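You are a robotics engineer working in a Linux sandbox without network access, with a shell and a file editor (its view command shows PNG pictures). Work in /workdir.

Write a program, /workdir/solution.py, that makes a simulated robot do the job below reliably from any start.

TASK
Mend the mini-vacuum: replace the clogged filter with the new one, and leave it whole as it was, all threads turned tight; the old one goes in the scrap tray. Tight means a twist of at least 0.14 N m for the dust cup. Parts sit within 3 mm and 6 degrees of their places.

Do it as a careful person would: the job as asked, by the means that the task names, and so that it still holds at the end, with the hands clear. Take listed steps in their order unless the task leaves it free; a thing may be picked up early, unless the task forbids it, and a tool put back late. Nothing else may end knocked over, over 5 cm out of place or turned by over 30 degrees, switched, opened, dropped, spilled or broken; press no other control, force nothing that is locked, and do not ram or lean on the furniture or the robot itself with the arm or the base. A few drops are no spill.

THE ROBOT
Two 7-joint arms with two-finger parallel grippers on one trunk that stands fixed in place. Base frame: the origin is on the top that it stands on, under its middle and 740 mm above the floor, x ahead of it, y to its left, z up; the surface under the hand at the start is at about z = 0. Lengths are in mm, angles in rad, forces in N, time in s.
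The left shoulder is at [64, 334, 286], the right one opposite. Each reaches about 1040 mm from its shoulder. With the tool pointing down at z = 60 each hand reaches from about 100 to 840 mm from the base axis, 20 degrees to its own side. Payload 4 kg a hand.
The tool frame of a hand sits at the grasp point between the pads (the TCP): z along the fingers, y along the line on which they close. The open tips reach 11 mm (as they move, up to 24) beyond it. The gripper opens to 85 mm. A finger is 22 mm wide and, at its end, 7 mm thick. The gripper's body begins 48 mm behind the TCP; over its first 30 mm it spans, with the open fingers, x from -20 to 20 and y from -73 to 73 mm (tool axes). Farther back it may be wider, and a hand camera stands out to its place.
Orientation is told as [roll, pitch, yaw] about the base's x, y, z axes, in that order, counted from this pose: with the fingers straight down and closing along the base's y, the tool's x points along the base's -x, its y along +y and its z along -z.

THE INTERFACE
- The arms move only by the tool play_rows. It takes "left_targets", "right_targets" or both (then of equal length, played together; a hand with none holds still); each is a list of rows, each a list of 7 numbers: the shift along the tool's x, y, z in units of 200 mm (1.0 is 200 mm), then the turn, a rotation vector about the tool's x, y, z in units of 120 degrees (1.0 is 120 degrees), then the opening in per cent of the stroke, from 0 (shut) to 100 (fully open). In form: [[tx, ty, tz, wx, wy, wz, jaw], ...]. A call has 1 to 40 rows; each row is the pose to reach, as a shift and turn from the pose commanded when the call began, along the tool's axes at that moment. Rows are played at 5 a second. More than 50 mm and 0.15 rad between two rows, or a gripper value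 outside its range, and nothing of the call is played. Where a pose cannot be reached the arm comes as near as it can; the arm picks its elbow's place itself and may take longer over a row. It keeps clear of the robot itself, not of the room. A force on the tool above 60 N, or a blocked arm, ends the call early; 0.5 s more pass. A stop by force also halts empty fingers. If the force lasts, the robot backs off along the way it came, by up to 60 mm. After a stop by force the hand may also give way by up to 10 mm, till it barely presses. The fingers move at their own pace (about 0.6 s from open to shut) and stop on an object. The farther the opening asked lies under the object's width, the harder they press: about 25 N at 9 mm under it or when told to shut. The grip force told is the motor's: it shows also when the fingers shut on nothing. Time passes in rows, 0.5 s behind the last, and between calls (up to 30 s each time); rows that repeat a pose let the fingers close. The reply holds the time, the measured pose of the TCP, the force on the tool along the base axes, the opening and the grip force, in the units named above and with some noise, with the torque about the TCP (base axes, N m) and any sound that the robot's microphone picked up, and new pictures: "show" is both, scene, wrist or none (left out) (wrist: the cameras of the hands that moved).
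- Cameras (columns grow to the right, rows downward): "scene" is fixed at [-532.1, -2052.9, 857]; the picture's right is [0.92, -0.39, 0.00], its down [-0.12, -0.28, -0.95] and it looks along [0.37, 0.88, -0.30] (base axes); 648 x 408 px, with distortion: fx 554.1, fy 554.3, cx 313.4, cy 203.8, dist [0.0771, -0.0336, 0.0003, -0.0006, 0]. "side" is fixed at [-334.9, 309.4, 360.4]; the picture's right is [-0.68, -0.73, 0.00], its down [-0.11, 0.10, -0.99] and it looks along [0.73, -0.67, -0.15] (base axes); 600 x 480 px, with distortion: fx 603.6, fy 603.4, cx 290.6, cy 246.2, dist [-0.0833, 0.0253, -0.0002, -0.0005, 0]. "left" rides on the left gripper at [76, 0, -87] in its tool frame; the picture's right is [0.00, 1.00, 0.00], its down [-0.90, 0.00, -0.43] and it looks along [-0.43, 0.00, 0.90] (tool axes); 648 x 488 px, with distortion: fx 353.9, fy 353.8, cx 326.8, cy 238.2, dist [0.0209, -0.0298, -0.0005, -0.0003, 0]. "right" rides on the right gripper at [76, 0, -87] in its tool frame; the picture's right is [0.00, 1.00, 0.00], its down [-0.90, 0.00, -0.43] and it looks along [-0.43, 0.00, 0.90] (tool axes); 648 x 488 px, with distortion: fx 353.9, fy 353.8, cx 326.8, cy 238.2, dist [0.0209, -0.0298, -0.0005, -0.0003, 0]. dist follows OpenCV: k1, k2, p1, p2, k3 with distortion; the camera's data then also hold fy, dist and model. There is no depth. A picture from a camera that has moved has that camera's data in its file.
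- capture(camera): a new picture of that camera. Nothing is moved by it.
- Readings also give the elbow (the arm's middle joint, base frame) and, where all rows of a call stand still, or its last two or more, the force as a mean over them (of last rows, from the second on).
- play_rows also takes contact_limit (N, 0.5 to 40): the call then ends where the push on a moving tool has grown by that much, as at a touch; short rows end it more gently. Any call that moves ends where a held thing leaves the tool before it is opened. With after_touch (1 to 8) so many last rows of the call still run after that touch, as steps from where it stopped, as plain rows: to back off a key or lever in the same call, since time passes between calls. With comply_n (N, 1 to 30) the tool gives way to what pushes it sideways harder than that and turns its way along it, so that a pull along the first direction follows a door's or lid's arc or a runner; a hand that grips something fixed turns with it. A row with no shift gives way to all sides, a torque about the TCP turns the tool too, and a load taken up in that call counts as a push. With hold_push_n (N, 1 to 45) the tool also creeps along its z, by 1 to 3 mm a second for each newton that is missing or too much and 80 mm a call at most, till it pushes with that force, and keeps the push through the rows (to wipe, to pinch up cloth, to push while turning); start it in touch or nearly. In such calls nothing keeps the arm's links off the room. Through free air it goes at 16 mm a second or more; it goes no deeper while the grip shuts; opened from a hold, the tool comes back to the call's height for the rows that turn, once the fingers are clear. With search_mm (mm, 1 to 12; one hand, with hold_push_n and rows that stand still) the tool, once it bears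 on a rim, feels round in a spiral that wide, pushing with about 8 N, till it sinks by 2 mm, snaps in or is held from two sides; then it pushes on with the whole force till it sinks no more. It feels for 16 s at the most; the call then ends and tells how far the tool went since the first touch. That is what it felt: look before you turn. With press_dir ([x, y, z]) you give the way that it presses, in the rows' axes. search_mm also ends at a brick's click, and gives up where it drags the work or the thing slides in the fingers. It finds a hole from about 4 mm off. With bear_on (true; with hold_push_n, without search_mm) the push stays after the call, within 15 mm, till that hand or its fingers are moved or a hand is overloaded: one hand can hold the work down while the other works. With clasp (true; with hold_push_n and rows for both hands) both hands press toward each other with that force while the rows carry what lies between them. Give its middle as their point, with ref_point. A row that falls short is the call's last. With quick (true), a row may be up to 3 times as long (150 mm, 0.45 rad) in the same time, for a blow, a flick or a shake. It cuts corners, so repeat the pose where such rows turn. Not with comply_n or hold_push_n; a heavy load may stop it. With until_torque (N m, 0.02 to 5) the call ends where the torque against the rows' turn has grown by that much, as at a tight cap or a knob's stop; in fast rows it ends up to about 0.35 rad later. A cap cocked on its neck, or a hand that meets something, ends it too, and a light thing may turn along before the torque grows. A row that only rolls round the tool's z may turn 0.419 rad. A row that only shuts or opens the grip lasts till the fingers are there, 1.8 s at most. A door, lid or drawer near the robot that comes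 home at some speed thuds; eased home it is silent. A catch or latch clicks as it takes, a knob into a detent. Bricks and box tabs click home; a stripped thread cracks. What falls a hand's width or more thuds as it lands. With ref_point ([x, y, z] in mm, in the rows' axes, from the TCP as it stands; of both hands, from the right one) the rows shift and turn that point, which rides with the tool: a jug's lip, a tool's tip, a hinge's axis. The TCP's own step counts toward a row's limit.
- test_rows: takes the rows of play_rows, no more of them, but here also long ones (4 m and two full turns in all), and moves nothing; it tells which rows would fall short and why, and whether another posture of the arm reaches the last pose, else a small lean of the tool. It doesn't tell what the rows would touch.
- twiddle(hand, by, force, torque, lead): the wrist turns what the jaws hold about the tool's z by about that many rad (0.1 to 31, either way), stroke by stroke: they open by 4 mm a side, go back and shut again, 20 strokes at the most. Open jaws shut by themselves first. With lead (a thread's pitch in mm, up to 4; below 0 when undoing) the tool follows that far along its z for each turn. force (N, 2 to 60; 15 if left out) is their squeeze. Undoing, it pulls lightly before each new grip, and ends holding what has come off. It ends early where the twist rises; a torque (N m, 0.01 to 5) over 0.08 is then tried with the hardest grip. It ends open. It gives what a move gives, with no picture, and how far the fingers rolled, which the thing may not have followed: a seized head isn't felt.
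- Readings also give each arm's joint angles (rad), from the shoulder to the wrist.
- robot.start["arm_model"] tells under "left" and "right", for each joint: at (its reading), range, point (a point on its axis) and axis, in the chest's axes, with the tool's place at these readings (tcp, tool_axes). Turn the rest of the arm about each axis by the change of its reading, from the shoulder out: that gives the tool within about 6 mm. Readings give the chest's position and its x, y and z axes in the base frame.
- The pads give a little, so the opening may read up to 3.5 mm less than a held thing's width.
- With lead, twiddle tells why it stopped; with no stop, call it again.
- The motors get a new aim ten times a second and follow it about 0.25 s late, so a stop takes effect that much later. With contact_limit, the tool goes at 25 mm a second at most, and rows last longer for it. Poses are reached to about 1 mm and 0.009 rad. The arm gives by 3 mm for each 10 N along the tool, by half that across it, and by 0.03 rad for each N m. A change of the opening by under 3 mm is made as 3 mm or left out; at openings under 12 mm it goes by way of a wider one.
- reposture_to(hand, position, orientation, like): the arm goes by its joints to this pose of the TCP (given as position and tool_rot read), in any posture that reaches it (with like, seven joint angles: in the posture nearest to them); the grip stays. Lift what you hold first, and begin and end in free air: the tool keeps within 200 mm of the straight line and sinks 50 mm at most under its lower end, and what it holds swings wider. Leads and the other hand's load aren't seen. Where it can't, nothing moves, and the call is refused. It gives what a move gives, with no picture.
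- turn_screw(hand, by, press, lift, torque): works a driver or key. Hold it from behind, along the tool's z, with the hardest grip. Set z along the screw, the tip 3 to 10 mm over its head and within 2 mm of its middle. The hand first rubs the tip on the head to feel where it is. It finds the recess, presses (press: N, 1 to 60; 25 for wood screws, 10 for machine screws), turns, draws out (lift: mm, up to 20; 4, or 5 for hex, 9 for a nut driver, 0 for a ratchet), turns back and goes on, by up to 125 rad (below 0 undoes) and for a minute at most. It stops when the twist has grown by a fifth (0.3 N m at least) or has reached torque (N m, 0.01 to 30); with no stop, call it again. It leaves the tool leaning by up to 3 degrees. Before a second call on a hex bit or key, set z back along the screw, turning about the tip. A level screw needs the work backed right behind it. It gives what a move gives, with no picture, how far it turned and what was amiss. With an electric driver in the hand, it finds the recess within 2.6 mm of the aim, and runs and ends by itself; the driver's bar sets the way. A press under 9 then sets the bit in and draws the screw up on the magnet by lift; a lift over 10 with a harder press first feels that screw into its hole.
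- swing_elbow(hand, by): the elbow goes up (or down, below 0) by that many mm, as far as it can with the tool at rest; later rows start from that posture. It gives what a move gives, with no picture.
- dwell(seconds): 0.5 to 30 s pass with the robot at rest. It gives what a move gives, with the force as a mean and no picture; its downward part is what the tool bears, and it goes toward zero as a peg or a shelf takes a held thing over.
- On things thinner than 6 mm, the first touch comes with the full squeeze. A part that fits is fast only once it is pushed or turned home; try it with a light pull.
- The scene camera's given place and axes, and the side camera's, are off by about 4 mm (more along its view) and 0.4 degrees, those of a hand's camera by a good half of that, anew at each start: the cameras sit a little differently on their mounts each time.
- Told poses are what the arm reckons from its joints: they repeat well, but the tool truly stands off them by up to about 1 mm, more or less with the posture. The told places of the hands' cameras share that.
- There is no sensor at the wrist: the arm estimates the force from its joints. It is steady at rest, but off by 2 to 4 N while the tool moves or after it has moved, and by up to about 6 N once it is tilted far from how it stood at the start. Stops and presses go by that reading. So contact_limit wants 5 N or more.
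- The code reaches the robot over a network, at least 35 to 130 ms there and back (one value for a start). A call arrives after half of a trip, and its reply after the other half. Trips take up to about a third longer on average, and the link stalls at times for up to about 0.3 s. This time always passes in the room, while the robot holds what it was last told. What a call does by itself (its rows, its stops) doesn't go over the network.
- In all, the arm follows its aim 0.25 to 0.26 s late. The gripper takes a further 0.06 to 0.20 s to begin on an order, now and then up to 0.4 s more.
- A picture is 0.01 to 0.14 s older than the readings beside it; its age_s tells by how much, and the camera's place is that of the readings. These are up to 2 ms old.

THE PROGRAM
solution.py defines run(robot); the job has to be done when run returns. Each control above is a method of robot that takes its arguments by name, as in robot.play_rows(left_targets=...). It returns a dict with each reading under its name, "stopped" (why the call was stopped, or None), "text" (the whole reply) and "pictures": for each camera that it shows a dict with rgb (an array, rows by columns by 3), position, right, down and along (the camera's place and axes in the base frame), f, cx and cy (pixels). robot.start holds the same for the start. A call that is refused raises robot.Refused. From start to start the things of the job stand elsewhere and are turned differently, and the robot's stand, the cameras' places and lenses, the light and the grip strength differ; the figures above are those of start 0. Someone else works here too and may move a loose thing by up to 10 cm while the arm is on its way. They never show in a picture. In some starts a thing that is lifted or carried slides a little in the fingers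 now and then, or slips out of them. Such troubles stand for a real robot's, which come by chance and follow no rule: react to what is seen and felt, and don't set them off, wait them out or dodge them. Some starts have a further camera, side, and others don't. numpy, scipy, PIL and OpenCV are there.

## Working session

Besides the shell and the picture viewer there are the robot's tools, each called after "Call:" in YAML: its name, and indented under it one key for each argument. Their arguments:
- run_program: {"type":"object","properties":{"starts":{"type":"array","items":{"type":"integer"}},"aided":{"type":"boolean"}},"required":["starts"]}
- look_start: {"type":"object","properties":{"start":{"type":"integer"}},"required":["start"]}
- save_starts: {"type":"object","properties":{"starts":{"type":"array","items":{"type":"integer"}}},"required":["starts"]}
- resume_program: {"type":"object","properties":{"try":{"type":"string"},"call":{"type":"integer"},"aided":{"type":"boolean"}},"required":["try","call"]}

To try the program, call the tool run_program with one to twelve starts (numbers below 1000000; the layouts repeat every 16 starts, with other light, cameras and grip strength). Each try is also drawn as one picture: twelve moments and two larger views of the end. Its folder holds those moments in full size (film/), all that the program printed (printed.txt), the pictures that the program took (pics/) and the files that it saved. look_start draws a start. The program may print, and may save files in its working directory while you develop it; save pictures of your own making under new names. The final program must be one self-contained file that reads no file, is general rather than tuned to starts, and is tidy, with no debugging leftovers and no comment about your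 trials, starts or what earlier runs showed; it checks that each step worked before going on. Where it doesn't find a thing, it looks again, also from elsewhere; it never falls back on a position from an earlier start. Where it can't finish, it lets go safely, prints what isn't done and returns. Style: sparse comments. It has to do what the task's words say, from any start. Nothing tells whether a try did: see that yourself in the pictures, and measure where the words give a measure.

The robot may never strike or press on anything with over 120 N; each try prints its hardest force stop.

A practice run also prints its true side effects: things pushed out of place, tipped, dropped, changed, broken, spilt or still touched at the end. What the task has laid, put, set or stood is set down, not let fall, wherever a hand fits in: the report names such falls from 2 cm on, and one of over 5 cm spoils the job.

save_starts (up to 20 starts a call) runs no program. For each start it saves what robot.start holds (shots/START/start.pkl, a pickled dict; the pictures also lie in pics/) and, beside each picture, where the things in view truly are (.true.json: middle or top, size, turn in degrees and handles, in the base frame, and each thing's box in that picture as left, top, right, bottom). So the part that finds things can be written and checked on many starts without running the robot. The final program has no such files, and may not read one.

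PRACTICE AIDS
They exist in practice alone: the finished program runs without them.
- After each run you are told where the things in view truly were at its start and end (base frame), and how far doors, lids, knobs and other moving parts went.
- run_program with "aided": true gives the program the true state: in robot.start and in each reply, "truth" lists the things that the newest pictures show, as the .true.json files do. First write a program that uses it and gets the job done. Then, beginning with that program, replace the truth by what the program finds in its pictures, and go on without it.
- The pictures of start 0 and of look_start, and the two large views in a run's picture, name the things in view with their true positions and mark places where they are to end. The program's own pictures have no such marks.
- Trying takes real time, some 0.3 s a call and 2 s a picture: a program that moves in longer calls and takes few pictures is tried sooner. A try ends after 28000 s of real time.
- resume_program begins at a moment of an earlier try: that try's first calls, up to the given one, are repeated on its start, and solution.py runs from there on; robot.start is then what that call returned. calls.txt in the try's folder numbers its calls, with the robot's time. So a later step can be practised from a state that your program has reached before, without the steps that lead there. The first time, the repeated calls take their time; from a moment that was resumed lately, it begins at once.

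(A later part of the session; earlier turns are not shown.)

```bash
cd /workdir; cat src/core.py src/sight.py
```

```text
"""Replace the filter of the mini-vacuum.

The left hand keeps the motor unit from spinning, the right hand does the rest and looks with its camera.
A pose is (x, y, z, yaw, tilt): the jaws always close level, and a positive tilt swings the fingers toward yaw.
"""
from dataclasses import dataclass

import cv2
import numpy as np
from scipy.optimize import least_squares
from scipy.spatial.transform import Rotation

DEG = np.pi / 180
UP = np.array([0.0, 0.0, 1.0])
LEVEL = np.eye(3)[:2]
DOWNWARD = np.diag([-1.0, 1.0, -1.0])
UPPER_ARM, FOREARM, WRIST = 421.0, 314.0, 309.5
GATE = 85.0


class Trouble(Exception):
    """A step did not work."""


class Stranded(Trouble):
    """Trying again would not help."""


def wrap(angle):
    return (angle + np.pi) % (2 * np.pi) - np.pi


def unit(v):
    return v / np.maximum(np.linalg.norm(v, axis=-1, keepdims=True), 1e-9)


def dot(a, b):
    return (a * b).sum(-1)


def level(angles):
    return np.stack([np.cos(angles), np.sin(angles), 0 * angles], -1)


def axes(pose):
    """Tool axes of poses, as columns."""
    c, s = np.cos(pose[..., 3]), np.sin(pose[..., 3])
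    ct, st = np.cos(pose[..., 4]), np.sin(pose[..., 4])
    return np.stack([np.stack([-ct * c, -ct * s, -st], -1), np.stack([-s, c, 0 * s], -1),
                     np.stack([st * c, st * s, -ct], -1)], -1)


def shifted(pose, by):
    return pose + np.r_[by, 0, 0]


def raised(pose, by):
    return shifted(pose, by * UP)


def cylinder(foot, radius, height, axis=UP):
    def distance(p):
        along = (p - foot) @ axis
        across = np.sqrt(np.maximum(dot(p - foot, p - foot) - along ** 2, 0))
        return np.maximum(across - radius, np.maximum(along - height, -along))
    return distance


def block(middle, size, yaw=0.0, ramp=False, hollow=False):
    """A box on the table; a ramp rises along its x, a hollow one is only its walls."""
    c, s = np.cos(yaw), np.sin(yaw)

    def distance(p):
        dx, dy = p[..., 0] - middle[0], p[..., 1] - middle[1]
        x, y = c * dx + s * dy, c * dy - s * dx
        side = np.maximum(abs(x) - size[0] / 2, abs(y) - size[1] / 2)
        gap = np.maximum(np.maximum(side, -side - 4) if hollow else side, p[..., 2] - size[2])
        if ramp:
            gap = np.maximum(gap, (p[..., 2] * size[0] - (x + size[0] / 2) * size[2]) / np.hypot(size[0], size[2]))
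        return gap
    return distance


def balls(centres, radii):
    def distance(p):
        square = dot(p, p)[..., None] - 2 * p @ centres.T + dot(centres, centres)
        return (np.sqrt(np.maximum(square, 0)) - radii).min(-1)
    return distance


def fingertip(opening):
    return np.interp(opening, [0, 26, 56, 70, 85], [24, 23.5, 21, 17, 11])


def hand_balls(opening):
    """The gripper with its camera and wrist as balls (x, y, z, radius) in the tool frame."""
    half, tip = opening / 2, fingertip(opening)
    shape = [(0, 0, -85, 37), (50, 0, -102, 20), (-38, 0, -100, 25), (58, 0, -150, 26)]
    shape += [(x, 0, z, 16) for x in (73, 90) for z in (-91, -106)]
    shape += [(0, 0, z, 38) for z in (-115, -145, -175)] + [(0, 0, z, 44) for z in (-215, -260, -305)]
    for side in (-1, 1):
        shape += [(x, side * (half + 6), tip - back, 7.5) for x in (-5, 5) for back in (7, 18, 29)]
        shape += [(0, side * (half + 14), tip - 47, 19), (0, side * (half / 2 + 36), tip - 72, 19),
                  (0, side * (half / 4 + 45), -80, 19), (56, side * 23, -150, 26), (22, side * 23, -150, 26)]
    return np.array(shape, float)


class Hand:
    """One arm: its readings, its reach and its moves."""

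    def __init__(self, robot, side):
        self.robot, self.side = robot, side
        start = robot.start
        base = np.array(start["arm_model"][side]["point"][0]) + start["chest position"]
        self.shoulder = np.array([base[0], base[1], start["chest position"][2]])
        self.read(start)
        self.jaw = self.opening

    def read(self, reply, aim=None):
        """Take in a reply; aim is the pose commanded, if the call got there."""
        position = np.array(reply[self.side + "_position"], float)
        self.rotation = Rotation.from_euler("xyz", reply[self.side + "_tool_rot"]).as_matrix() @ DOWNWARD
        _, y, z = self.rotation.T
        yaw = np.arctan2(-y[0], y[1])
        self.pose = self.unwound(np.r_[position, yaw, np.arctan2(z[0] * np.cos(yaw) + z[1] * np.sin(yaw), -z[2])])
        self.opening = reply[self.side + "_opening"]
        self.aim = self.pose.copy() if aim is None else aim.copy()
        self.aim_rotation = self.rotation if aim is None else axes(aim)

    def posture(self, pose):
        """Elbow, wrist and the wrist's three angles, with the elbow up."""
        tool = axes(pose)
        wrist = pose[..., :3] - WRIST * tool[..., 2]
        reach = wrist - self.shoulder
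        span = np.linalg.norm(reach, axis=-1)
        out = unit(reach * [1, 1, 0])
        rise = np.arcsin(reach[..., 2] / span) + np.arccos(
            np.clip((UPPER_ARM ** 2 + span ** 2 - FOREARM ** 2) / (2 * UPPER_ARM * span), -1, 1))
        elbow = self.shoulder + UPPER_ARM * (np.cos(rise)[..., None] * out + np.sin(rise)[..., None] * UP)
        fore, level = unit(wrist - elbow), np.cross(UP, out)
        hinge = unit(np.cross(fore, tool[..., 2]) + 0.02 * level)
        bent_over = pose[..., 4] < -1 if self.side == "left" else dot(hinge, level) < 0
        hinge = hinge * np.where(bent_over, -1, 1)[..., None]
        swivel = np.arccos(np.clip(dot(hinge, level), -1, 1))
        bend = np.arccos(np.clip(dot(fore, tool[..., 2]), -1, 1))
        roll = np.arctan2(dot(np.cross(hinge, tool[..., 1]), tool[..., 2]), -dot(hinge, tool[..., 1]))
        rough = pose[..., 3] - np.arctan2(out[..., 1], out[..., 0]) - np.pi
        return elbow, wrist, swivel, bend, rough + wrap(roll - rough)

    def unwound(self, poses):
        """The same poses with the yaw that the last joint reaches them at."""
        poses = np.array(poses, float)
        roll = self.posture(poses)[4]
        poses[..., 3] += wrap(roll) - roll
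        return poses

    def strain(self, poses):
        """How awkward poses are for the arm; infinite where it cannot take them."""
        _, wrist, swivel, bend, roll = self.posture(poses)
        span = np.linalg.norm(wrist - self.shoulder, axis=-1)
        cost = 0.1 * roll ** 2 + np.maximum(abs(roll) - 2, 0) * 3 + np.maximum(285 - span, 0) / 25
        if self.side == "right":
            cost += swivel ** 2 * np.where(bend < 0.6, 2, 0.5)
        return np.where((span > 254) & (span < 715) & (bend < 1.95) & (abs(roll) < 2.85), cost, np.inf)

    def body(self, poses, opening, load=None):
        """Centres and radii of the balls that make up forearm, hand and load."""
        shape = hand_balls(opening)
        if load is not None:
            shape = np.vstack([shape, load])
        centres = poses[..., None, :3] + shape[:, :3] @ np.swapaxes(axes(poses), -1, -2)
        elbow, wrist = self.posture(poses)[:2]
        links = [wrist + (elbow - wrist) * share for share in (0.2, 0.4, 0.6, 0.8, 1.0)]
        return np.concatenate([centres, np.stack(links, -2)], -2), np.r_[shape[:, 3], [48] * len(links)]

    def rows(self, poses, jaw):
        turns = Rotation.from_matrix(self.aim_rotation.T @ axes(poses)).as_rotvec()
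        for before, turn in zip(turns, turns[1:]):
            if np.linalg.norm(turn - before) > np.pi:
                turn -= 2 * np.pi * unit(turn)
        shifts = (poses[:, :3] - self.aim[:3]) @ self.aim_rotation / 200
        return np.c_[shifts, turns / (120 * DEG), np.full(len(poses), min(jaw / 0.85, 100))].tolist()

    def holds(self):
        return self.opening > 8

    def play(self, poses, jaw=None, **options):
        """Play poses as rows; returns why they were cut short, or None."""
        self.jaw = self.jaw if jaw is None else jaw
        while len(poses):
            batch = poses[:40]
            reply = self.robot.play_rows(**{self.side + "_targets": self.rows(batch, self.jaw)}, **options)
            stop = reply["stopped"] or ("out of reach" if "out of reach" in reply["text"] else None)
            self.read(reply, None if stop or "hold_push_n" in options else batch[-1])
            if stop and not ("left the tool" in stop and self.holds()):
                return stop
            done = np.linalg.norm((batch - self.pose) * [1, 1, 1, 200, 200], axis=1).argmin() + 1 if stop else 40
            poses = poses[done:]
        return None

    def move(self, *stops, step=30.0, turn=0.13, rest=0, **options):
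        """Go straight from stop to stop."""
        poses = []
        for a, b in zip((self.aim,) + stops, stops):
            count = int(max(1, np.ceil(np.linalg.norm((b - a)[:3]) / step), np.ceil(np.hypot(*(b - a)[3:]) / turn)))
            poses += list(np.linspace(a, b, count + 1)[1:])
        return self.play(np.array(poses + [stops[-1]] * rest), **options)

    def reckon(self):
        """In free air the reading tells what is commanded, which is not known well after a stop or a push."""
        shift = self.pose - self.aim
        turn = Rotation.from_matrix(self.aim_rotation.T @ self.rotation).as_rotvec()
        self.aim = self.aim + shift * np.clip(np.linalg.norm(shift[:3]) / 2, 0.3, 1)
        turn *= np.clip(np.linalg.norm(turn) / 0.02, 0.3, 1)
        self.aim_rotation = self.aim_rotation @ Rotation.from_rotvec(turn).as_matrix()

    def trim(self, pose):
        """In free air, take out the error that is left at a pose."""
        if np.linalg.norm(self.pose[:3] - pose[:3]) > 0.8:
            self.reckon()
            self.move(pose, rest=1)

    def grip(self, jaw):
        self.play(self.aim[None], jaw)
        return self.opening

    def call(self, name, **arguments):
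        reply = getattr(self.robot, name)(hand=self.side, **arguments)
        self.read(reply)
        return reply

    def can_follow(self, poses):
        some = poses[np.unique(np.linspace(0, len(poses) - 1, 40).round().astype(int))]
        reply = self.robot.test_rows(**{self.side + "_targets": self.rows(some, self.jaw)})
        return "fall short" not in reply["text"]

    def line(self, a, b):
        """Poses from a to b, swinging round the arm's own base."""
        ends = np.array([a, b], float)
        reach = ends[:, :2] - self.shoulder[:2]
        ends[:, 0], ends[:, 1] = np.hypot(*reach.T), np.arctan2(reach[:, 1], reach[:, 0])
        change = ends[1] - ends[0]
        length = np.linalg.norm([change[0], change[1] * ends[:, 0].max(), change[2]])
        count = int(max(1, np.ceil(length / 28), np.ceil(np.hypot(*change[3:]) / 0.13)))
        poses = ends[0] + np.arange(1, count + 1)[:, None] / count * change
        poses[:, :2] = self.shoulder[:2] + poses[:, :1] * np.c_[np.cos(poses[:, 1]), np.sin(poses[:, 1])]
        return poses


def clearance(hand, poses, opening, solids, load=None, floor=-3.0):
    """Least distance from the arm at each pose to the solids and to a floor."""
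    centres, radii = hand.body(poses, opening, load)
    least = (centres[..., 2] - radii).min(-1) - floor
    for solid in solids:
        least = np.minimum(least, (solid(centres) - radii).min(-1))
    return least


def routes(hand, goal, solids, load=None):
    """Clear ways for the hand to a pose, low and short ones first."""
    start = hand.aim
    opening = max(hand.jaw, hand.opening)
    at_ends = clearance(hand, np.array([start, goal]), opening, solids, load) - 1.5
    ways = [[]] if np.linalg.norm((goal - start)[:2]) < 80 or min(start[2], goal[2]) > 190 else []
    for height in (190, 230, 270, 320, 370, 420):
        ups = []
        for end in (start, goal):
            rise, back = max(height - end[2], 0), -axes(end)[:, 2]
            ups.append([raised(end, rise)] + ([shifted(end, back * rise / back[2])] if 0.4 < back[2] < 0.99 else []))
        ways += [[a, b] for a in ups[0] for b in ups[1]]
    dice = np.random.default_rng(0)
    for count in range(300):
        via = (start + goal) / 2 + dice.normal(size=5) * [90, 90, 0, 0.6, 0.2]
        via[2] = dice.uniform(250, 450)
        lift = dice.uniform(0, 1, 2) * np.maximum(via[2] - [start[2], goal[2]], 0)
        turning = [np.r_[via[:3], end[3], 0] for end in (start, goal)] if count % 2 else [via]
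        ways.append([raised(start, lift[0]), *turning, raised(goal, lift[1])])
    for margin in (25, 12):
        for way in ways:
            stops = [start] + way + [goal]
            poses = np.vstack([hand.line(a, b) for a, b in zip(stops, stops[1:]) if abs(a - b).max() > 1e-6] or [goal])
            away = [np.linalg.norm(poses[:, :3] - end[:3], axis=1) for end in (start, goal)]
            need = np.minimum(margin, np.minimum(at_ends[0] + away[0] / 8, at_ends[1] + away[1] / 8))
            if np.isfinite(hand.strain(poses[away[0] > 20])).all() and (
                    clearance(hand, poses, opening, solids, load) >= need).all():
                yield poses


# Hue as log(r/g) and log(b/g) with its leeway, then the range of brightness; the bare table is (0, 0) and 1.
COLOURS = {
    "table": ((0, 0), 0.04, 0.4, 9),
    "white": ((-0.03, 0.07), 0.04, 0.3, 9),
    "pale": ((-0.02, 0.05), 0.045, 0.3, 9),
    "grey": ((-0.04, 0.09), 0.09, 0, 9),
    "dark": ((-0.05, 0.11), 0.13, 0, 0.52),
    "tan": ((0.05, -0.05), 0.05, 0.2, 0.95),
    "brown": ((0.11, -0.1), 0.15, 0, 0.33),
    "orange": ((0.54, -0.47), (0.2, 0.36), 0, 9),
    "blue": ((-0.54, 0.6), 0.3, 0, 9),
    "red": ((0.8, 0), 0.3, 0, 9),
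}


def camera_axes(picture):
    return np.array([picture[key] for key in ("right", "down", "along")], float).T


def table_colour(pictures):
    pixels = np.vstack([cv2.blur(p["rgb"], (3, 3))[:300:4, ::4].reshape(-1, 3) for p in pictures]) + 1.0
    hue = np.log(pixels[:, ::2] / pixels[:, 1:2])
    keep = (abs(hue) < 0.35).all(1) & (pixels[:, 1] > np.percentile(pixels[:, 1], 40))
    for leeway in (0.06, 0.03):
        keep &= (abs(hue - np.median(hue[keep], 0)) < leeway).all(1)
    return np.median(pixels[keep], 0)


def sample(image, pixels):
    flat = pixels.reshape(-1, pixels.shape[-2], 2).astype(np.float32)
    return cv2.remap(image, flat, None, cv2.INTER_LINEAR).reshape(pixels.shape[:-1] + image.shape[2:])


class View:
    """A picture from a hand's camera, with maps of its edges and colours."""

    def __init__(self, picture, mount, tcp, opening):
        self.picture, self.mount, self.tcp, self.opening, self.maps = picture, mount, tcp, opening, {}
        self.told = camera_axes(picture)
        self.tool = self.told @ mount[1].T
        self.correct(np.zeros(6))

    def correct(self, error):
        """Place the camera by the hand's own reading, corrected by a shift and a turn in the camera's axes."""
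        self.eye = self.tcp + self.tool @ self.mount[0] + self.told @ error[:3]
        self.frame = self.told @ Rotation.from_rotvec(error[3:]).as_matrix()

    def project(self, points):
        p = self.picture
        local = (points - self.eye) @ self.frame
        x, y = np.moveaxis(np.clip(local[..., :2] / np.maximum(local[..., 2:], 1), -1.3, 1.3), -1, 0)
        k1, k2, p1, p2, k3 = p["dist"]
        square = x * x + y * y
        gain = 1 + square * (k1 + square * (k2 + square * k3))
        return np.stack([p["f"] * (x * gain + 2 * p1 * x * y + p2 * (square + 2 * x * x)) + p["cx"],
                         p["fy"] * (y * gain + 2 * p2 * x * y + p1 * (square + 2 * y * y)) + p["cy"]], -1)

    def develop(self, white):
        light = np.log(self.picture["rgb"].astype(np.float32) / white.astype(np.float32) + 0.25)
        grey = light.mean(-1)
        tensor = 0
        for channel, blur in ((grey, 0.9), (1.5 * (light[..., 0] - grey), 1.3), (1.5 * (light[..., 2] - grey), 1.3)):
            dy, dx = np.gradient(cv2.GaussianBlur(channel, (0, 0), blur))
            tensor = tensor + np.dstack([dx * dx - dy * dy, 2 * dx * dy, dx * dx + dy * dy])
        self.edges = tensor[..., :2] / (cv2.dilate(tensor[..., 2], np.ones((5, 5))) + 0.013 ** 2)[..., None]
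        smooth = cv2.GaussianBlur(self.picture["rgb"].astype(np.float32), (0, 0), 1.2) / white.astype(np.float32) + 0.01
        self.hue, self.brightness = np.log(smooth[..., ::2] / smooth[..., 1:2]), smooth[..., 1]
        self.clear = self.beside_fingers()

    def beside_fingers(self):
        clear = np.zeros(self.brightness.shape, np.float32)
        clear[3:-40, 3:-3] = 1
        half, tip = self.opening / 2, fingertip(self.opening)
        boxes = [(11.5, (half, half + 9), (tip - 40, tip)), (12, (half + 6, half + 15), (tip - 50, tip - 9)),
                 (20, (half + 3, half + 26), (tip - 62, tip - 38)), (20, (half / 2 + 6, half / 2 + 48), (-80, tip - 56))]
        for side in (-1, 1):
            for width, ys, zs in boxes:
                corners = np.array([(x, side * y, z) for x in (-width, width) for y in ys for z in zs])
                outline = cv2.convexHull(self.project(self.tcp + corners @ self.tool.T).round().astype(np.int32))
                cv2.fillConvexPoly(clear, outline, 0)
        return cv2.erode(clear, np.ones((3, 3)))

    def colour(self, name):
        if name not in self.maps:
            hue, leeway, least, most = COLOURS[name]
            off = np.linalg.norm((self.hue - hue) / leeway, axis=-1)
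            lit = np.clip(np.minimum(self.brightness - least + 0.1, most + 0.1 - self.brightness) * 10, 0, 1)
            self.maps[name] = (lit / (1 + off ** 6)).astype(np.float32)
        return self.maps[name]

    def soft_edges(self, blur):
        if blur and blur not in self.maps:
            self.maps[blur] = cv2.GaussianBlur(self.edges, (0, 0), blur) * float(np.hypot(1, blur))
        return self.maps[blur] if blur else self.edges


class Lathe:
    """The look of a round thing. Its profile runs from the middle of the top round the outside; each row gives
    a ring's radius, height and weight as an edge, then the colour and outline weight of the face after it."""

    def __init__(self, *profile, squash=1.0):
        self.stretch = np.array([1, squash, 1])
        corners = np.array([row[:2] for row in profile], float)
        run = np.diff(corners, axis=0)
        normals = unit(np.c_[-run[:, 1], run[:, 0]])
        rings, outlines, patches = [], [], []
        for i, (radius, height, weight, colour, outline) in enumerate(profile):
            before, after = normals[max(i - 1, 0)], normals[min(i, len(normals) - 1)]
            if weight:
                rings += [(radius, height, angle, weight, *before, *after) for angle in np.arange(-174, 180, 12) * DEG]
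            if outline:
                count = int(np.clip(np.linalg.norm(run[i]) / 6, 1, 6))
                outlines += [(*(corners[i] + run[i] * (k + 0.5) / count), side, outline, *after)
                             for k in range(count) for side in (-1, 1)]
            if colour:
                patches += [(*(corners[i] + run[i] * share), angle, list(COLOURS).index(colour), *after)
                            for share in (0.3, 0.75) for angle in np.arange(-160, 180, 40) * DEG]
        self.rings, self.outlines, self.patches = (np.array(rows, float).T for rows in (rings, outlines, patches))

    def seen_from(self, feet, ups, eye):
        """The eye's place beside each placement, a map into the base frame, and how squarely faces are seen."""
        rise = dot(eye - feet, ups)[:, None]
        toward = eye - feet - rise * ups
        out = np.linalg.norm(toward, axis=1)[:, None] + 1e-6
        frames = np.stack([unit(toward), np.cross(ups, unit(toward)), ups], 1)

        def place(x, y, z):
            return np.stack(np.broadcast_arrays(x, y, z + 0 * out), -1) * self.stretch @ frames

        def facing(r, h, angle, nr, nh):
            return (nr * (out * np.cos(angle) - r) + nh * (rise - h)) / np.hypot(out, rise - h)

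        return out, rise, place, facing

    def edges(self, feet, ups, eye):
        """For each placement: points on its edges, their directions and their weights."""
        out, rise, place, facing = self.seen_from(feet, ups, eye)
        r, h, angle, weight, *normals = self.rings
        front = np.maximum(facing(r, h, angle, *normals[:2]), facing(r, h, angle, *normals[2:]))
        rings = (place(r * np.cos(angle), r * np.sin(angle), h), place(-np.sin(angle), np.cos(angle), 0),
                 weight * np.clip(front * 12, 0, 1))
        r, h, side, weight, nr, nh = self.outlines
        cos = (r - nh / nr * (rise - h)) / out
        sin = side * np.sqrt(np.maximum(1 - cos ** 2, 0))
        outlines = place(r * cos, r * sin, h), place(nh * cos, nh * sin, -nr), weight * (abs(cos) < 0.9)
        points, tangents, weights = (np.hstack(pair) for pair in zip(rings, outlines))
        return feet[:, None] + points, tangents, weights

    def spots(self, feet, ups, eye):
        """For each placement: points on its faces, their colours and their weights."""
        _, _, place, facing = self.seen_from(feet, ups, eye)
        r, h, angle, colour, nr, nh = self.patches
        return (feet[:, None] + place(r * np.cos(angle), r * np.sin(angle), h), colour.astype(int),
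                np.clip(facing(r, h, angle, nr, nh) * 3 - 0.2, 0, 1))


class TrayLook:
    """The rim and the inside of the scrap tray, placed by its middle and the direction of its long side."""

    def edges(self, feet, ways, eye):
        steps = np.linspace(-0.85, 0.85, 12)
        rim = np.array([(60 * s, 50 * side, 30, 1, 0, 0) for s in steps for side in (-1, 1)]
                       + [(60 * side, 50 * s, 30, 0, 1, 0) for s in steps for side in (-1, 1)])
        frames = np.stack([ways, np.cross(UP, ways), 0 * ways + UP], 1)
        return feet[:, None] + rim[:, :3] @ frames, rim[:, 3:] @ frames, np.ones((len(feet), len(rim)))

    def spots(self, feet, ways, eye):
        inside = np.array([(56 * x, 46 * y, 30) for x in np.linspace(-1, 1, 5) for y in np.linspace(-1, 1, 5)])
        frames = np.stack([ways, np.cross(UP, ways), 0 * ways + UP], 1)
        return feet[:, None] + inside @ frames, np.full(25, list(COLOURS).index("red")), np.ones((len(feet), 25))


def in_sight(view, points, pixels, screens):
    """Whether points are free of the fingers and, going by the first placement, of the screening solids."""
    seen = sample(view.clear, pixels)
    if screens:
        rays = points[0, :, None] + unit(view.eye - points[0])[:, None] * np.arange(3, 150, 4)[:, None]
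        seen *= np.min([screen(rays) for screen in screens], (0, 2)) > 0
    return seen


def edge_match(view, look, feet, ups, blur, screens):
    """How well the edges of placements agree with a picture, and the share of them that is in sight."""
    points, tangents, weights = look.edges(feet, ups, view.eye)
    pixels = view.project(points)
    dx, dy = np.moveaxis(unit(view.project(points + 0.5 * tangents) - pixels), -1, 0)
    edge = sample(view.soft_edges(blur), pixels)
    seen = weights * in_sight(view, points, pixels, screens)
    along = edge[..., 0] * (dy * dy - dx * dx) - 2 * edge[..., 1] * dx * dy
    return dot(seen, along) / (seen.sum(1) + 2), seen.sum(1) / weights.sum(1)


def colour_match(view, look, feet, ups, screens=()):
    points, colours, weights = look.spots(feet, ups, view.eye)
    pixels = view.project(points)
    seen = weights * in_sight(view, points, pixels, screens)
    agree = sum(dot(seen[:, colours == c], sample(view.colour(list(COLOURS)[c]), pixels[:, colours == c]))
                for c in set(colours))
    return agree / (seen.sum(1) + 0.5)


def best_views(scores):
    """Of several views, the worst third may have had something in the way."""
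    return np.sort(scores, 0)[-((2 * len(scores) + 2) // 3):].mean(0)


def likeness(views, look, feet, ups, blur=0, screens=()):
    """One score for each placement: 0.6 or more for a true match, under 0.4 for chance."""
    scores = []
    for view in views:
        edges, share = edge_match(view, look, feet, ups, blur, screens)
        scores.append((edges + 0.15) * (colour_match(view, look, feet, ups, screens) + 0.3) * np.minimum(share / 0.3, 1))
    return best_views(scores)


def fit(views, look, foot, up, shifts, turns=(), pivot=None, screens=()):
    """The best placement near a guess, within about these shifts and these turns round a pivot; and its score."""
    ways = np.vstack([np.c_[shifts, np.zeros((len(shifts), 3))]] + [np.r_[0, 0, 0, turn] for turn in turns])
    pivot = foot if pivot is None else pivot
    reach = np.linalg.norm(shifts, axis=1).max() * views[0].picture["f"] / np.linalg.norm(views[0].eye - foot)
    dice, count = np.random.default_rng(1), 100 * len(ways)
    elite, scatter = np.zeros((1, len(ways))), np.eye(len(ways)) * 0.6
    while True:
        parents = elite[(dice.random(count) ** 2 * len(elite)).astype(int)]
        tries = np.vstack([elite, parents + dice.normal(size=parents.shape) @ scatter])
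        moves = tries @ ways
        turned = Rotation.from_rotvec(moves[:, 3:])
        feet, ups = pivot + turned.apply(foot - pivot) + moves[:, :3], turned.apply(up)
        gap = reach / count ** (1 / len(ways))
        scores = likeness(views, look, feet, ups, 3 if gap > 6 else 1.5 if gap > 2.5 else 0, screens)
        order = np.argsort(0.02 * dot(tries, tries) - scores)
        if reach < 0.8:
            return feet[order[0]], ups[order[0]], scores[order[0]]
        elite = tries[order[:count // 16]]
        spread = 0.1 * scatter.T @ scatter + 0.25 * np.cov(elite.T)
        scatter, reach = np.linalg.cholesky(spread).T, reach * 0.55


def across(axis):
    """Two directions square to an axis and to each other."""
    return np.linalg.svd(axis[None])[2][1:]


def search(views, look, feet, ups, middle=0.0, screens=(), free=False):
    """The best of many placements, refined on its level or freely; middle is where along its axis the thing turns."""
    ups = np.broadcast_to(ups, feet.shape)
    batches = np.array_split(np.arange(len(feet)), len(feet) // 4000 + 1)
    hues = np.concatenate([best_views([colour_match(view, look, feet[i], ups[i]) for view in views]) for i in batches])
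    keep = np.argsort(-hues)[:4000]
    keep = keep[hues[keep] > 0.25]
    found = [(None, None, 0.0)]
    if len(keep):
        feet, ups = feet[keep], ups[keep]
        scores = likeness(views, look, feet, ups, 1.5)
        for _ in range(3 if free else 8):
            best = np.argmax(scores)
            if scores[best] < 0.4 * found[-1][2] or scores[best] <= 0:
                break
            turns = 0.2 * across(ups[best]) if free else [0.15 * UP] if abs(ups[best, 2]) < 0.9 else []
            found.append(fit(views, look, feet[best], ups[best], 5 * np.eye(3)[:2 + free], turns,
                             feet[best] + middle * ups[best], screens))
            found.sort(key=lambda placement: placement[2])
            scores[(np.linalg.norm(feet - feet[best], axis=1) < 12) & (ups @ ups[best] > 0.9)] = 0
    return found[-1]
```

```bash
cd /workdir; cat src/parts.py src/eyes.py src/plan.py
```

```text
STAND, TABLE, FLAT, TRAY, HAND, PERCHED = "stand", "table", "flat", "tray", "hand", "perched"
CUP_SEAT, NECK, FILTER_TOP, TRAY_FLOOR = 118.0, 129.0, 170.0, 4.0
PITCH, TURNS = 4.0, 1.5
SLEEVE_WIDTH = 35.1

CUP_LOOK = Lathe((0, 131, 0, None, 0), (8, 131, 0, "dark", 0), (16.2, 100, 0, "dark", 0.5), (16.2, 87.5, 0.3, "dark", 0),
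                 (28.2, 77.3, 1.5, None, 0.3), (28.2, 17, 0.5, None, 0.3), (28.2, 0, 0.5, None, 0),
                 (25, 0, 0.3, None, 0), (0, 0, 0, None, 0))
SHROUD_LOOK = Lathe((0, 60, 0, "orange", 0), (19.6, 60, 1, None, 0), (21.5, 58, 1, "orange", 1), (21.5, 50, 1, None, 0.7),
                    (21.5, 8, 0.5, None, 0), (21.5, 0, 1, None, 0), (19.5, 0, 0.3, None, 0), (0, 0, 0, None, 0))
MOTOR_LOOK = Lathe((11, 110, 0, None, 0), (11, 117.6, 1, "grey", 0), (22, 118, 0.3, "dark", 0), (22, 129, 1, None, 0),
                   (24.3, 129, 1, "dark", 0), (24.4, 118, 1, None, 0), (28, 118, 1, "white", 0.5), (28, 80, 0, None, 0))


def sleeve_look(width=SLEEVE_WIDTH):
    return Lathe((0, 44, 0, None, 0), (13.6, 44, 1, "blue", 0), (17.55, 44, 1, "blue", 1), (17.55, 0, 1, "blue", 0),
                 (13.6, 0, 1, None, 0), (0, 0, 0, None, 0), squash=min(width / SLEEVE_WIDTH, 1))


def filter_look(cap, pleats, contrast):
    return Lathe((0, 60, 0, cap, 0), (11.7, 60, 1, None, 0), (13.1, 58.6, 0.7, None, 0), (13, 55, 0.7, pleats, contrast),
                 (13, 12, 0.4, None, 0), (13, 8, 0.7, None, 0), (10.7, 8, 0, None, 0.5), (10.7, 0, 0.7, cap, 0),
                 (0, 0, 0, None, 0))


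@dataclass(eq=False)
class Part:
    """A round part: its look and measures, and where it was last seen; without a place it has to be sought."""
    name: str
    look: Lathe
    radius: float
    height: float
    seat: float
    grip: float
    nozzle: float = 0.0
    foot: np.ndarray = None
    axis: np.ndarray = None
    place: str = None
    spin: float = 0.0

    @property
    def length(self):
        return self.height + self.nozzle

    @property
    def gape(self):
        return 2 * self.radius + 18

    @property
    def shallow(self):
        """How far short of its axis the TCP stays when it lies, so that the fingertips clear the table."""
        return max(27 - self.radius, 8)

    @property
    def middle(self):
        return self.foot + self.length / 2 * self.axis

    def solids(self):
        shapes = [cylinder(self.foot, self.radius, self.height, self.axis)]
        return shapes + ([cylinder(self.foot, 16, self.length, self.axis)] if self.nozzle else [])

    def load(self, foot, axis):
        """Balls along the part."""
        heights = np.linspace(self.radius * 0.7, self.length - self.radius * 0.7, 5)
        return np.c_[foot + heights[:, None] * axis, np.where(heights < self.height, self.radius * 1.15, 20)]


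def bench(stand):
    """The stand, and keep-out volumes round its work strip: other stations, leaflets and the wall."""
    x, y = stand
    foot = np.array([x, y, 0.0])
    return [cylinder(foot, 46, 14), cylinder(foot, 38, 52), block(stand, (132, 26, 14)),
            block((x + 40, y + 350), (320, 396, 58)), block((x + 80, y + 209), (178, 80, 88)),
            block((x, y - 435), (400, 400, 58)), block((x + 105, y - 460), (193, 430, 268), ramp=True),
            block((x + 290, y + 170), (193, 1040, 268), ramp=True), block((x + 550, y), (200, 3000, 2000))]


def trunk():
    mast = unit(np.array([-0.25, 0.0, 1.0]))
    return [cylinder(np.zeros(3), 56, 130), cylinder(90 * UP, 45, 900, mast)]


def tray_solid(tray, hollow=False):
    return block(tray[:2], (122, 102, 31), tray[2], hollow=hollow)


def grid(centre, reach, step, z=0.0):
    x, y = np.meshgrid(*[np.arange(-reach, reach + 1, step)] * 2)
    return np.c_[centre[0] + x.ravel(), centre[1] + y.ravel(), np.full(x.size, z)]


def headed(points, degrees):
    """Each point with each of these level directions."""
    return np.repeat(points, len(degrees), 0), np.tile(level(degrees * DEG), (len(points), 1))


def disc(feet, radius):
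    """Points on the table round each foot."""
    ring = level(np.arange(0, 360, 24) * DEG) * radius
    return feet[:, None] * [1, 1, 0] + np.vstack([ring, ring * 0.55])


class Eyes:
    """What the camera of a hand finds."""

    def __init__(self, robot, hand):
        self.robot, self.hand = robot, hand
        picture = robot.start["pictures"][hand.side]
        self.mount = (picture["position"] - hand.pose[:3]) @ hand.rotation, hand.rotation.T @ camera_axes(picture)
        self.white, self.error = None, np.zeros(6)
        self.table_views = []

    def shot(self):
        hand = self.hand
        view = View(self.robot.capture(camera=hand.side)["pictures"][hand.side], self.mount, hand.pose[:3], hand.opening)
        view.correct(self.error)
        return view

    def develop(self, views):
        if self.white is None:
            self.white = table_colour([view.picture for view in views])
        for view in views:
            view.develop(self.white)
        return views

    def look(self):
        return self.develop([self.shot()])[0]

    def calibrate(self, views, part):
        """Find how the camera sits on its mount, from views of one upright part from all sides; returns its score."""
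        mark = part.foot + 77 * UP
        for reach in (5, 2):
            pixels = [view.project(fit([view], part.look, part.foot, UP, reach * LEVEL)[0] + 77 * UP) for view in views]

            def misses(guess):
                point, off = np.r_[guess[6:], mark[2]], []
                for view, pixel in zip(views, pixels):
                    view.correct(guess[:6])
                    off += list((view.project(point) - pixel) * np.linalg.norm(view.eye - point) / view.picture["f"])
                return np.r_[np.array(off) / 0.4, guess[:3] / 2.2, guess[3:6] / (0.17 * DEG)]

            best = least_squares(misses, np.r_[self.error, part.foot[:2]], loss="soft_l1",
                                 x_scale=[1, 1, 1, 0.003, 0.003, 0.003, 1, 1]).x
            self.error, part.foot = best[:6], np.r_[best[6:], part.foot[2]]
            for view in views:
                view.correct(self.error)
        return likeness(views, part.look, part.foot[None], UP[None])[0]

    def find_tray(self, views, centre):
        foot, way, score = search(views, TrayLook(), *headed(grid(centre, 300, 12), np.arange(0, 180, 12)))
        return np.r_[foot[:2], np.arctan2(way[1], way[0])] if score > 0.5 else None

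    def check_tray(self, view, tray, screens):
        """The tray's place as this view shows it, or None if it is not about where it was."""
        foot, way, score = fit([view], TrayLook(), np.r_[tray[:2], 0], level(tray[2]), 6 * LEVEL, [0.06 * UP], None, screens)
        return np.r_[foot[:2], np.arctan2(way[1], way[0])] if score > 0.45 else None

    def bare(self, feet, radius):
        """Whether bare table was seen all round each foot."""
        points = disc(feet, radius)
        seen = [sample(view.colour("table") * view.clear, view.project(points)) for view in self.table_views]
        return (np.sort(seen, 0)[-min(2, len(seen))] > 0.3).mean(1) > 0.9

    def still_bare(self, view, foot, radius, screens):
        points = disc(foot[None], radius)
        pixels = view.project(points)
        seen = in_sight(view, points, pixels, screens)
        return (seen * (sample(view.colour("table"), pixels) < 0.02)).sum() < 0.3 * seen.sum() + 2

    def in_hand(self, view, look, held):
        """Foot and axis of a held part in the tool frame, and the score; it may have slid since last seen."""
        x, y, z = view.tool.T
        guess = view.tcp + view.tool @ held[0], view.tool @ held[1]
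        foot, up, score = fit([view], look, *guess, np.array([1.5 * x, y, 1.5 * z]), [1.2 * DEG * y], view.tcp)
        for swing in (0, 22 * DEG, -22 * DEG):
            turn = Rotation.from_rotvec(swing * y)
            slid = fit([view], look, view.tcp + turn.apply(guess[0] - view.tcp), turn.apply(guess[1]),
                       np.array([6 * x, y, 10 * z]), [10 * DEG * y], view.tcp)
            if slid[2] > score + (0.15 if swing else 0.06):
                foot, up, score = slid
            if score > 0.7:
                break
        return ((foot - view.tcp) @ view.tool, up @ view.tool), score


YAWS = np.arange(0, 360, 6) * DEG
TILTS = np.array([0, 10, -10, 20, -20, 30, -30, 40, -40, 50, -50]) * DEG
LYING_GRIPS = np.array([0.65, 0.8, 0.5, 0.3])


def spread(points, yaws, tilts):
    """All poses with these TCP points, yaws and tilts."""
    points = np.atleast_2d(points)
    index, yaw, tilt = (each.ravel() for each in np.meshgrid(np.arange(len(points)), yaws, tilts, indexing="ij"))
    return np.c_[points[index], yaw, tilt]


def slant(in_hand):
    """The tilt of the hand at which a part, held that way, is upright."""
    return np.arctan2(-in_hand[1][0], -in_hand[1][2])


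def carrying(feet, yaws, in_hand, lean=0.0):
    """Poses that bring the foot of a held part to these points, with its axis leaning this far toward the yaws."""
    poses = np.c_[feet, yaws, np.full(len(feet), wrap(slant(in_hand) - lean))]
    poses[:, :3] -= axes(poses) @ in_hand[0]
    return poses


def tip_height(poses, opening):
    return poses[..., 2] - fingertip(opening) * np.cos(poses[..., 4]) - 11 * abs(np.sin(poses[..., 4]))


class Planner:
    """What is known of the workplace, and the choice of poses in it."""

    def __init__(self, robot):
        self.left, self.right = Hand(robot, "left"), Hand(robot, "right")
        self.eyes = Eyes(robot, self.right)
        self.cup = Part("dust cup", CUP_LOOK, 28, 86, CUP_SEAT, 85, nozzle=45)
        self.shroud = Part("mesh shroud", SHROUD_LOOK, 21.5, 60, 118, 42)
        self.sleeve = Part("foam sleeve", sleeve_look(), 17.5, 44, 118, 38)
        self.old = Part("clogged filter", filter_look("tan", "brown", 1), 13, 60, 110, 50)
        self.new = Part("new filter", filter_look("white", "pale", 0.7), 13, 60, 110, 50)
        self.parts = [self.cup, self.shroud, self.sleeve, self.old, self.new]
        self.stand = self.tray = self.held = self.in_hand = None
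        self.taken_spots = []

    def settle(self, part, foot, axis):
        """Note where a part is and what it rests on."""
        if part is self.sleeve and axis[2] < -0.5:
            foot, axis = foot + part.height * axis, -axis
        part.foot, part.axis = foot, axis
        if axis[2] > 0.99 and np.linalg.norm(foot[:2] - self.stand) < 6 and abs(foot[2] - part.seat) < 5.5:
            part.place, part.foot, part.axis = STAND, np.r_[foot[:2], part.seat], UP
        elif part.middle[2] > part.length / 2 + 12:
            part.place = PERCHED
        elif self.tray is not None and tray_solid(self.tray)(part.middle * [1, 1, 0]) < -10:
            part.place = TRAY
        else:
            part.place = TABLE

    def things(self, without=(), motor=True):
        """The solids of the vacuum, the tray and the parts."""
        foot = np.r_[self.stand, 0]
        found = [cylinder(foot, 24, NECK), cylinder(foot, 28, 118)] if motor else []
        if self.tray is not None:
            found.append(tray_solid(self.tray, hollow=True))
        return found + [solid for part in self.parts if part.place and part not in without for solid in part.solids()]

    def solids(self, hand, without=(), other_arm=True, motor=True):
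        """All that a hand has to keep clear of."""
        other = self.left if hand is self.right else self.right
        found = trunk() + [cylinder(hand.shoulder * [1, 1, 0], 57, 330)]
        if other_arm:
            found.append(balls(*other.body(other.pose, other.opening)))
        if self.stand is None:
            return found + [block((400, -200), (500, 900, 268))]
        return found + bench(self.stand) + self.taken_spots + self.things([self.held, *without], motor)

    def rate(self, poses, opening, solids, least=5.0):
        """Cost of working at each pose, coming down from above; infinite where it won't do."""
        hand = self.right
        cost = np.maximum(hand.strain(poses), hand.strain(raised(poses, GATE)))
        cost[abs(poses[:, 4]) > 62 * DEG] = np.inf
        fine = np.flatnonzero(np.isfinite(cost))
        for batch in np.array_split(fine, len(fine) // 500 + 1):
            room = np.min([clearance(hand, raised(poses[batch], up), opening, solids, floor=-2 - least)
                           for up in (0, 40, GATE)], 0)
            cost[batch] += np.where(room < least, np.inf, 3 * np.exp(-np.maximum(room - least, 0) / 9))
        return cost + 2 * poses[:, 4] ** 2 + 0.8 * (abs(poses[:, 4]) > 0.1)

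    def rate_on_stand(self, part, poses):
        """Cost of poses on the vacuum's axis, where the fingers work close to the neck."""
        stack = [other for other in self.parts if other.place == STAND] + [part]
        cost = self.rate(poses, part.gape, self.solids(self.right, stack, motor=False), least=0)
        return np.where(tip_height(poses, 2 * part.radius) > NECK + 1, cost, np.inf)

    def grasps(self, part):
        """Poses to grip a part at, with their cost."""
        rise = part.axis[2]
        heading = np.arctan2(part.axis[1], part.axis[0])
        yaws = YAWS if abs(rise) > 0.99 else [heading, heading + np.pi]
        tilts = [0] if part is self.cup and part.place == STAND else TILTS
        alongs = [part.grip] if rise > 0.6 else [part.height - part.grip] if rise < -0.6 else part.height * LYING_GRIPS
        poses = spread(part.foot + np.outer(alongs, part.axis), yaws, tilts)
        extra = np.repeat(np.arange(len(alongs)), len(yaws) * len(tilts))
        back = -axes(poses)[:, :, 2]
        aside = np.c_[unit(back - (back @ part.axis)[:, None] * part.axis), np.zeros((len(poses), 2))]
        if rise > 0.6:
            steep = poses[:, 4] > 0.5
            poses, extra = np.vstack([poses, (poses + 7 * aside)[steep]]), np.r_[extra, extra[steep] + 1.5]
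        else:
            poses = poses + part.shallow * aside
        poses = self.right.unwound(poses)
        if np.linalg.norm(part.middle[:2] - self.stand) < 25:
            cost = self.rate_on_stand(part, poses)
        else:
            cost = self.rate(poses, part.gape, self.solids(self.right, [part]), least=5 if rise > 0.99 else 1)
        return poses, np.where(clearance(self.right, poses, part.gape, part.solids()) > 0, cost + extra, np.inf)

    def room(self, part, spots):
        """How far a part's side would be from other things at these spots; nil where no bare table was seen."""
        apart = np.min([solid(spots + 8 * UP) for solid in self.solids(self.right, [part])], 0)
        return (np.minimum(apart, tray_solid(self.tray)(spots)) - part.radius) * self.eyes.bare(spots, part.radius + 2)

    def free_spots(self, part):
        """Spots of bare table for a part, and how much each would crowd what is needed later."""
        spots = grid(self.stand + (10, -30), 182, 14)
        apart = self.room(part, spots)
        spots, crowding = spots[apart > 14], 2 * np.exp(-apart[apart > 14] / 20)
        needed = [(other.foot, 9 if other is self.new or other.axis[2] < 0.9 else 3)
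                  for other in self.parts if other.place and other is not part]
        for place, weight in needed + [(self.tray, 5)]:
            crowding += weight * np.exp(-np.linalg.norm(spots[:, :2] - place[:2], axis=1) / 55)
        return spots, crowding

    def placings(self, part, place, in_hand):
        """Poses that set a part, held that way, down in a place, with their cost."""
        hand, yaws, least = self.right, YAWS, 5
        lean = 90 * DEG * np.round(slant(in_hand) / (90 * DEG)) if place == TRAY and abs(slant(in_hand)) > 1 else 0.0
        if place == STAND:
            spots, extra = np.r_[self.stand, part.seat][None], [0]
        elif place == TRAY:
            offsets = np.array([(x, y) for x in (0, -14, 14, -27, 27) for y in (0, -16, 16) if not lean or abs(x) + abs(y) < 15])
            spots = np.r_[self.tray[:2], TRAY_FLOOR] + offsets @ level(self.tray[2] + np.array([0, np.pi / 2]))
            extra = np.linalg.norm(offsets, axis=1) / 30
        else:
            spots, extra = self.free_spots(part)
            yaws, least = YAWS[::3], 10 if place == TABLE else 2
            lean = 0.0 if place == TABLE else np.copysign(90 * DEG, slant(in_hand))
        spots, yaws, extra = np.repeat(spots, len(yaws), 0), np.tile(yaws, len(spots)), np.repeat(extra, len(yaws))
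        ups = np.sin(lean) * level(yaws) + np.cos(lean) * UP
        feet = spots + (part.radius * abs(np.sin(lean)) + part.length / 2 * abs(np.cos(lean))) * UP - part.length / 2 * ups
        poses = hand.unwound(carrying(feet, yaws, in_hand, lean))
        if place == STAND:
            return poses, self.rate_on_stand(part, poses)
        cost = self.rate(poses, part.gape, self.solids(hand, [part]), least) + extra
        if place == FLAT and len(cost):
            for reach in (part.radius / 2, part.length - part.radius / 2):
                cost[self.room(part, feet + reach * ups - part.radius * UP) < 5] = np.inf
            fine = np.isfinite(cost)
            upended = abs(slant(in_hand)) > 115 * DEG and part.axis[2] < -0.6
            cost[fine] += np.minimum(self.rate_lying(part, feet[fine], ups[fine]), 30 if upended else np.inf)
        return poses, cost

    def rate_lying(self, part, feet, ups):
        """Cost of standing a part up from where it would lie."""
        cost, solids = np.full(len(feet), np.inf), self.solids(self.right, [part])
        along = part.height * LYING_GRIPS[0]
        for tilt in TILTS[abs(TILTS) > 25 * DEG]:
            turn = np.pi * (tilt > 0)
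            up, _, above = axes(np.r_[0, 0, 0, turn, tilt])
            standing = self.placings(part, TABLE, (-part.shallow * above - along * up, up))[1].min(initial=np.inf)
            poses = np.c_[feet + along * ups + part.shallow * UP, np.arctan2(ups[:, 1], ups[:, 0]) + turn, [tilt] * len(feet)]
            cost = np.minimum(cost, standing + self.rate(self.right.unwound(poses), part.gape, solids))
        return cost

    def choose_grasp(self, part, place):
        """Grasps with their cost, which includes that of setting the part down in its next place."""
        poses, cost = self.grasps(part)
        tools = axes(poses)
        feet, ups = np.einsum("nij,ni->nj", tools, part.foot - poses[:, :3]), part.axis @ tools
        kinds = np.unique(np.c_[feet[:, ::2] / 4, ups[:, ::2] * 12].round() + 0.0, axis=0, return_inverse=True)[1].ravel()
        total, tried = np.full(len(poses), np.inf), set()
        for i in np.argsort(cost):
            if np.isinf(cost[i]) or np.isfinite(total).any() and cost[i] > cost[total.argmin()] + 1.5:
                break
            if kinds[i] not in tried:
                tried.add(kinds[i])
                same = kinds == kinds[i]
                total[same] = cost[same] + self.placings(part, place, (feet[i], ups[i]))[1].min(initial=np.inf)
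        return poses, total

    def resting(self, part, centre):
        """Placements on the table or in the tray in which a part may be: upright, upside down, lying."""
        solids = self.solids(self.right, [part], other_arm=False)
        for step, axis in ((4, UP), (4, -UP), (7, None)):
            spots = grid(centre, 280, step)
            spots = spots[np.min([solid(spots + part.radius * UP) for solid in solids], 0) > 0.3 * part.radius]
            if self.tray is not None:
                spots[tray_solid(self.tray)(spots) < 0, 2] = TRAY_FLOOR
            if axis is None:
                spots, ways = headed(spots + part.radius * UP, np.arange(0, 360, 15))
                yield spots - part.length / 2 * ways, ways
            else:
                yield spots + part.length * (axis[2] < 0) * UP, axis

    def perching(self, part):
        """Placements on top of the motor unit, straight or askew."""
        dice = np.random.default_rng(2)
        ups = unit(UP + dice.normal(size=(20000, 3)) * dice.uniform(0, 0.5, (20000, 1)))
        feet = np.c_[self.stand + dice.normal(size=(20000, 2)) * 6, part.seat + dice.uniform(0, 60, 20000)]
        return feet, ups
```

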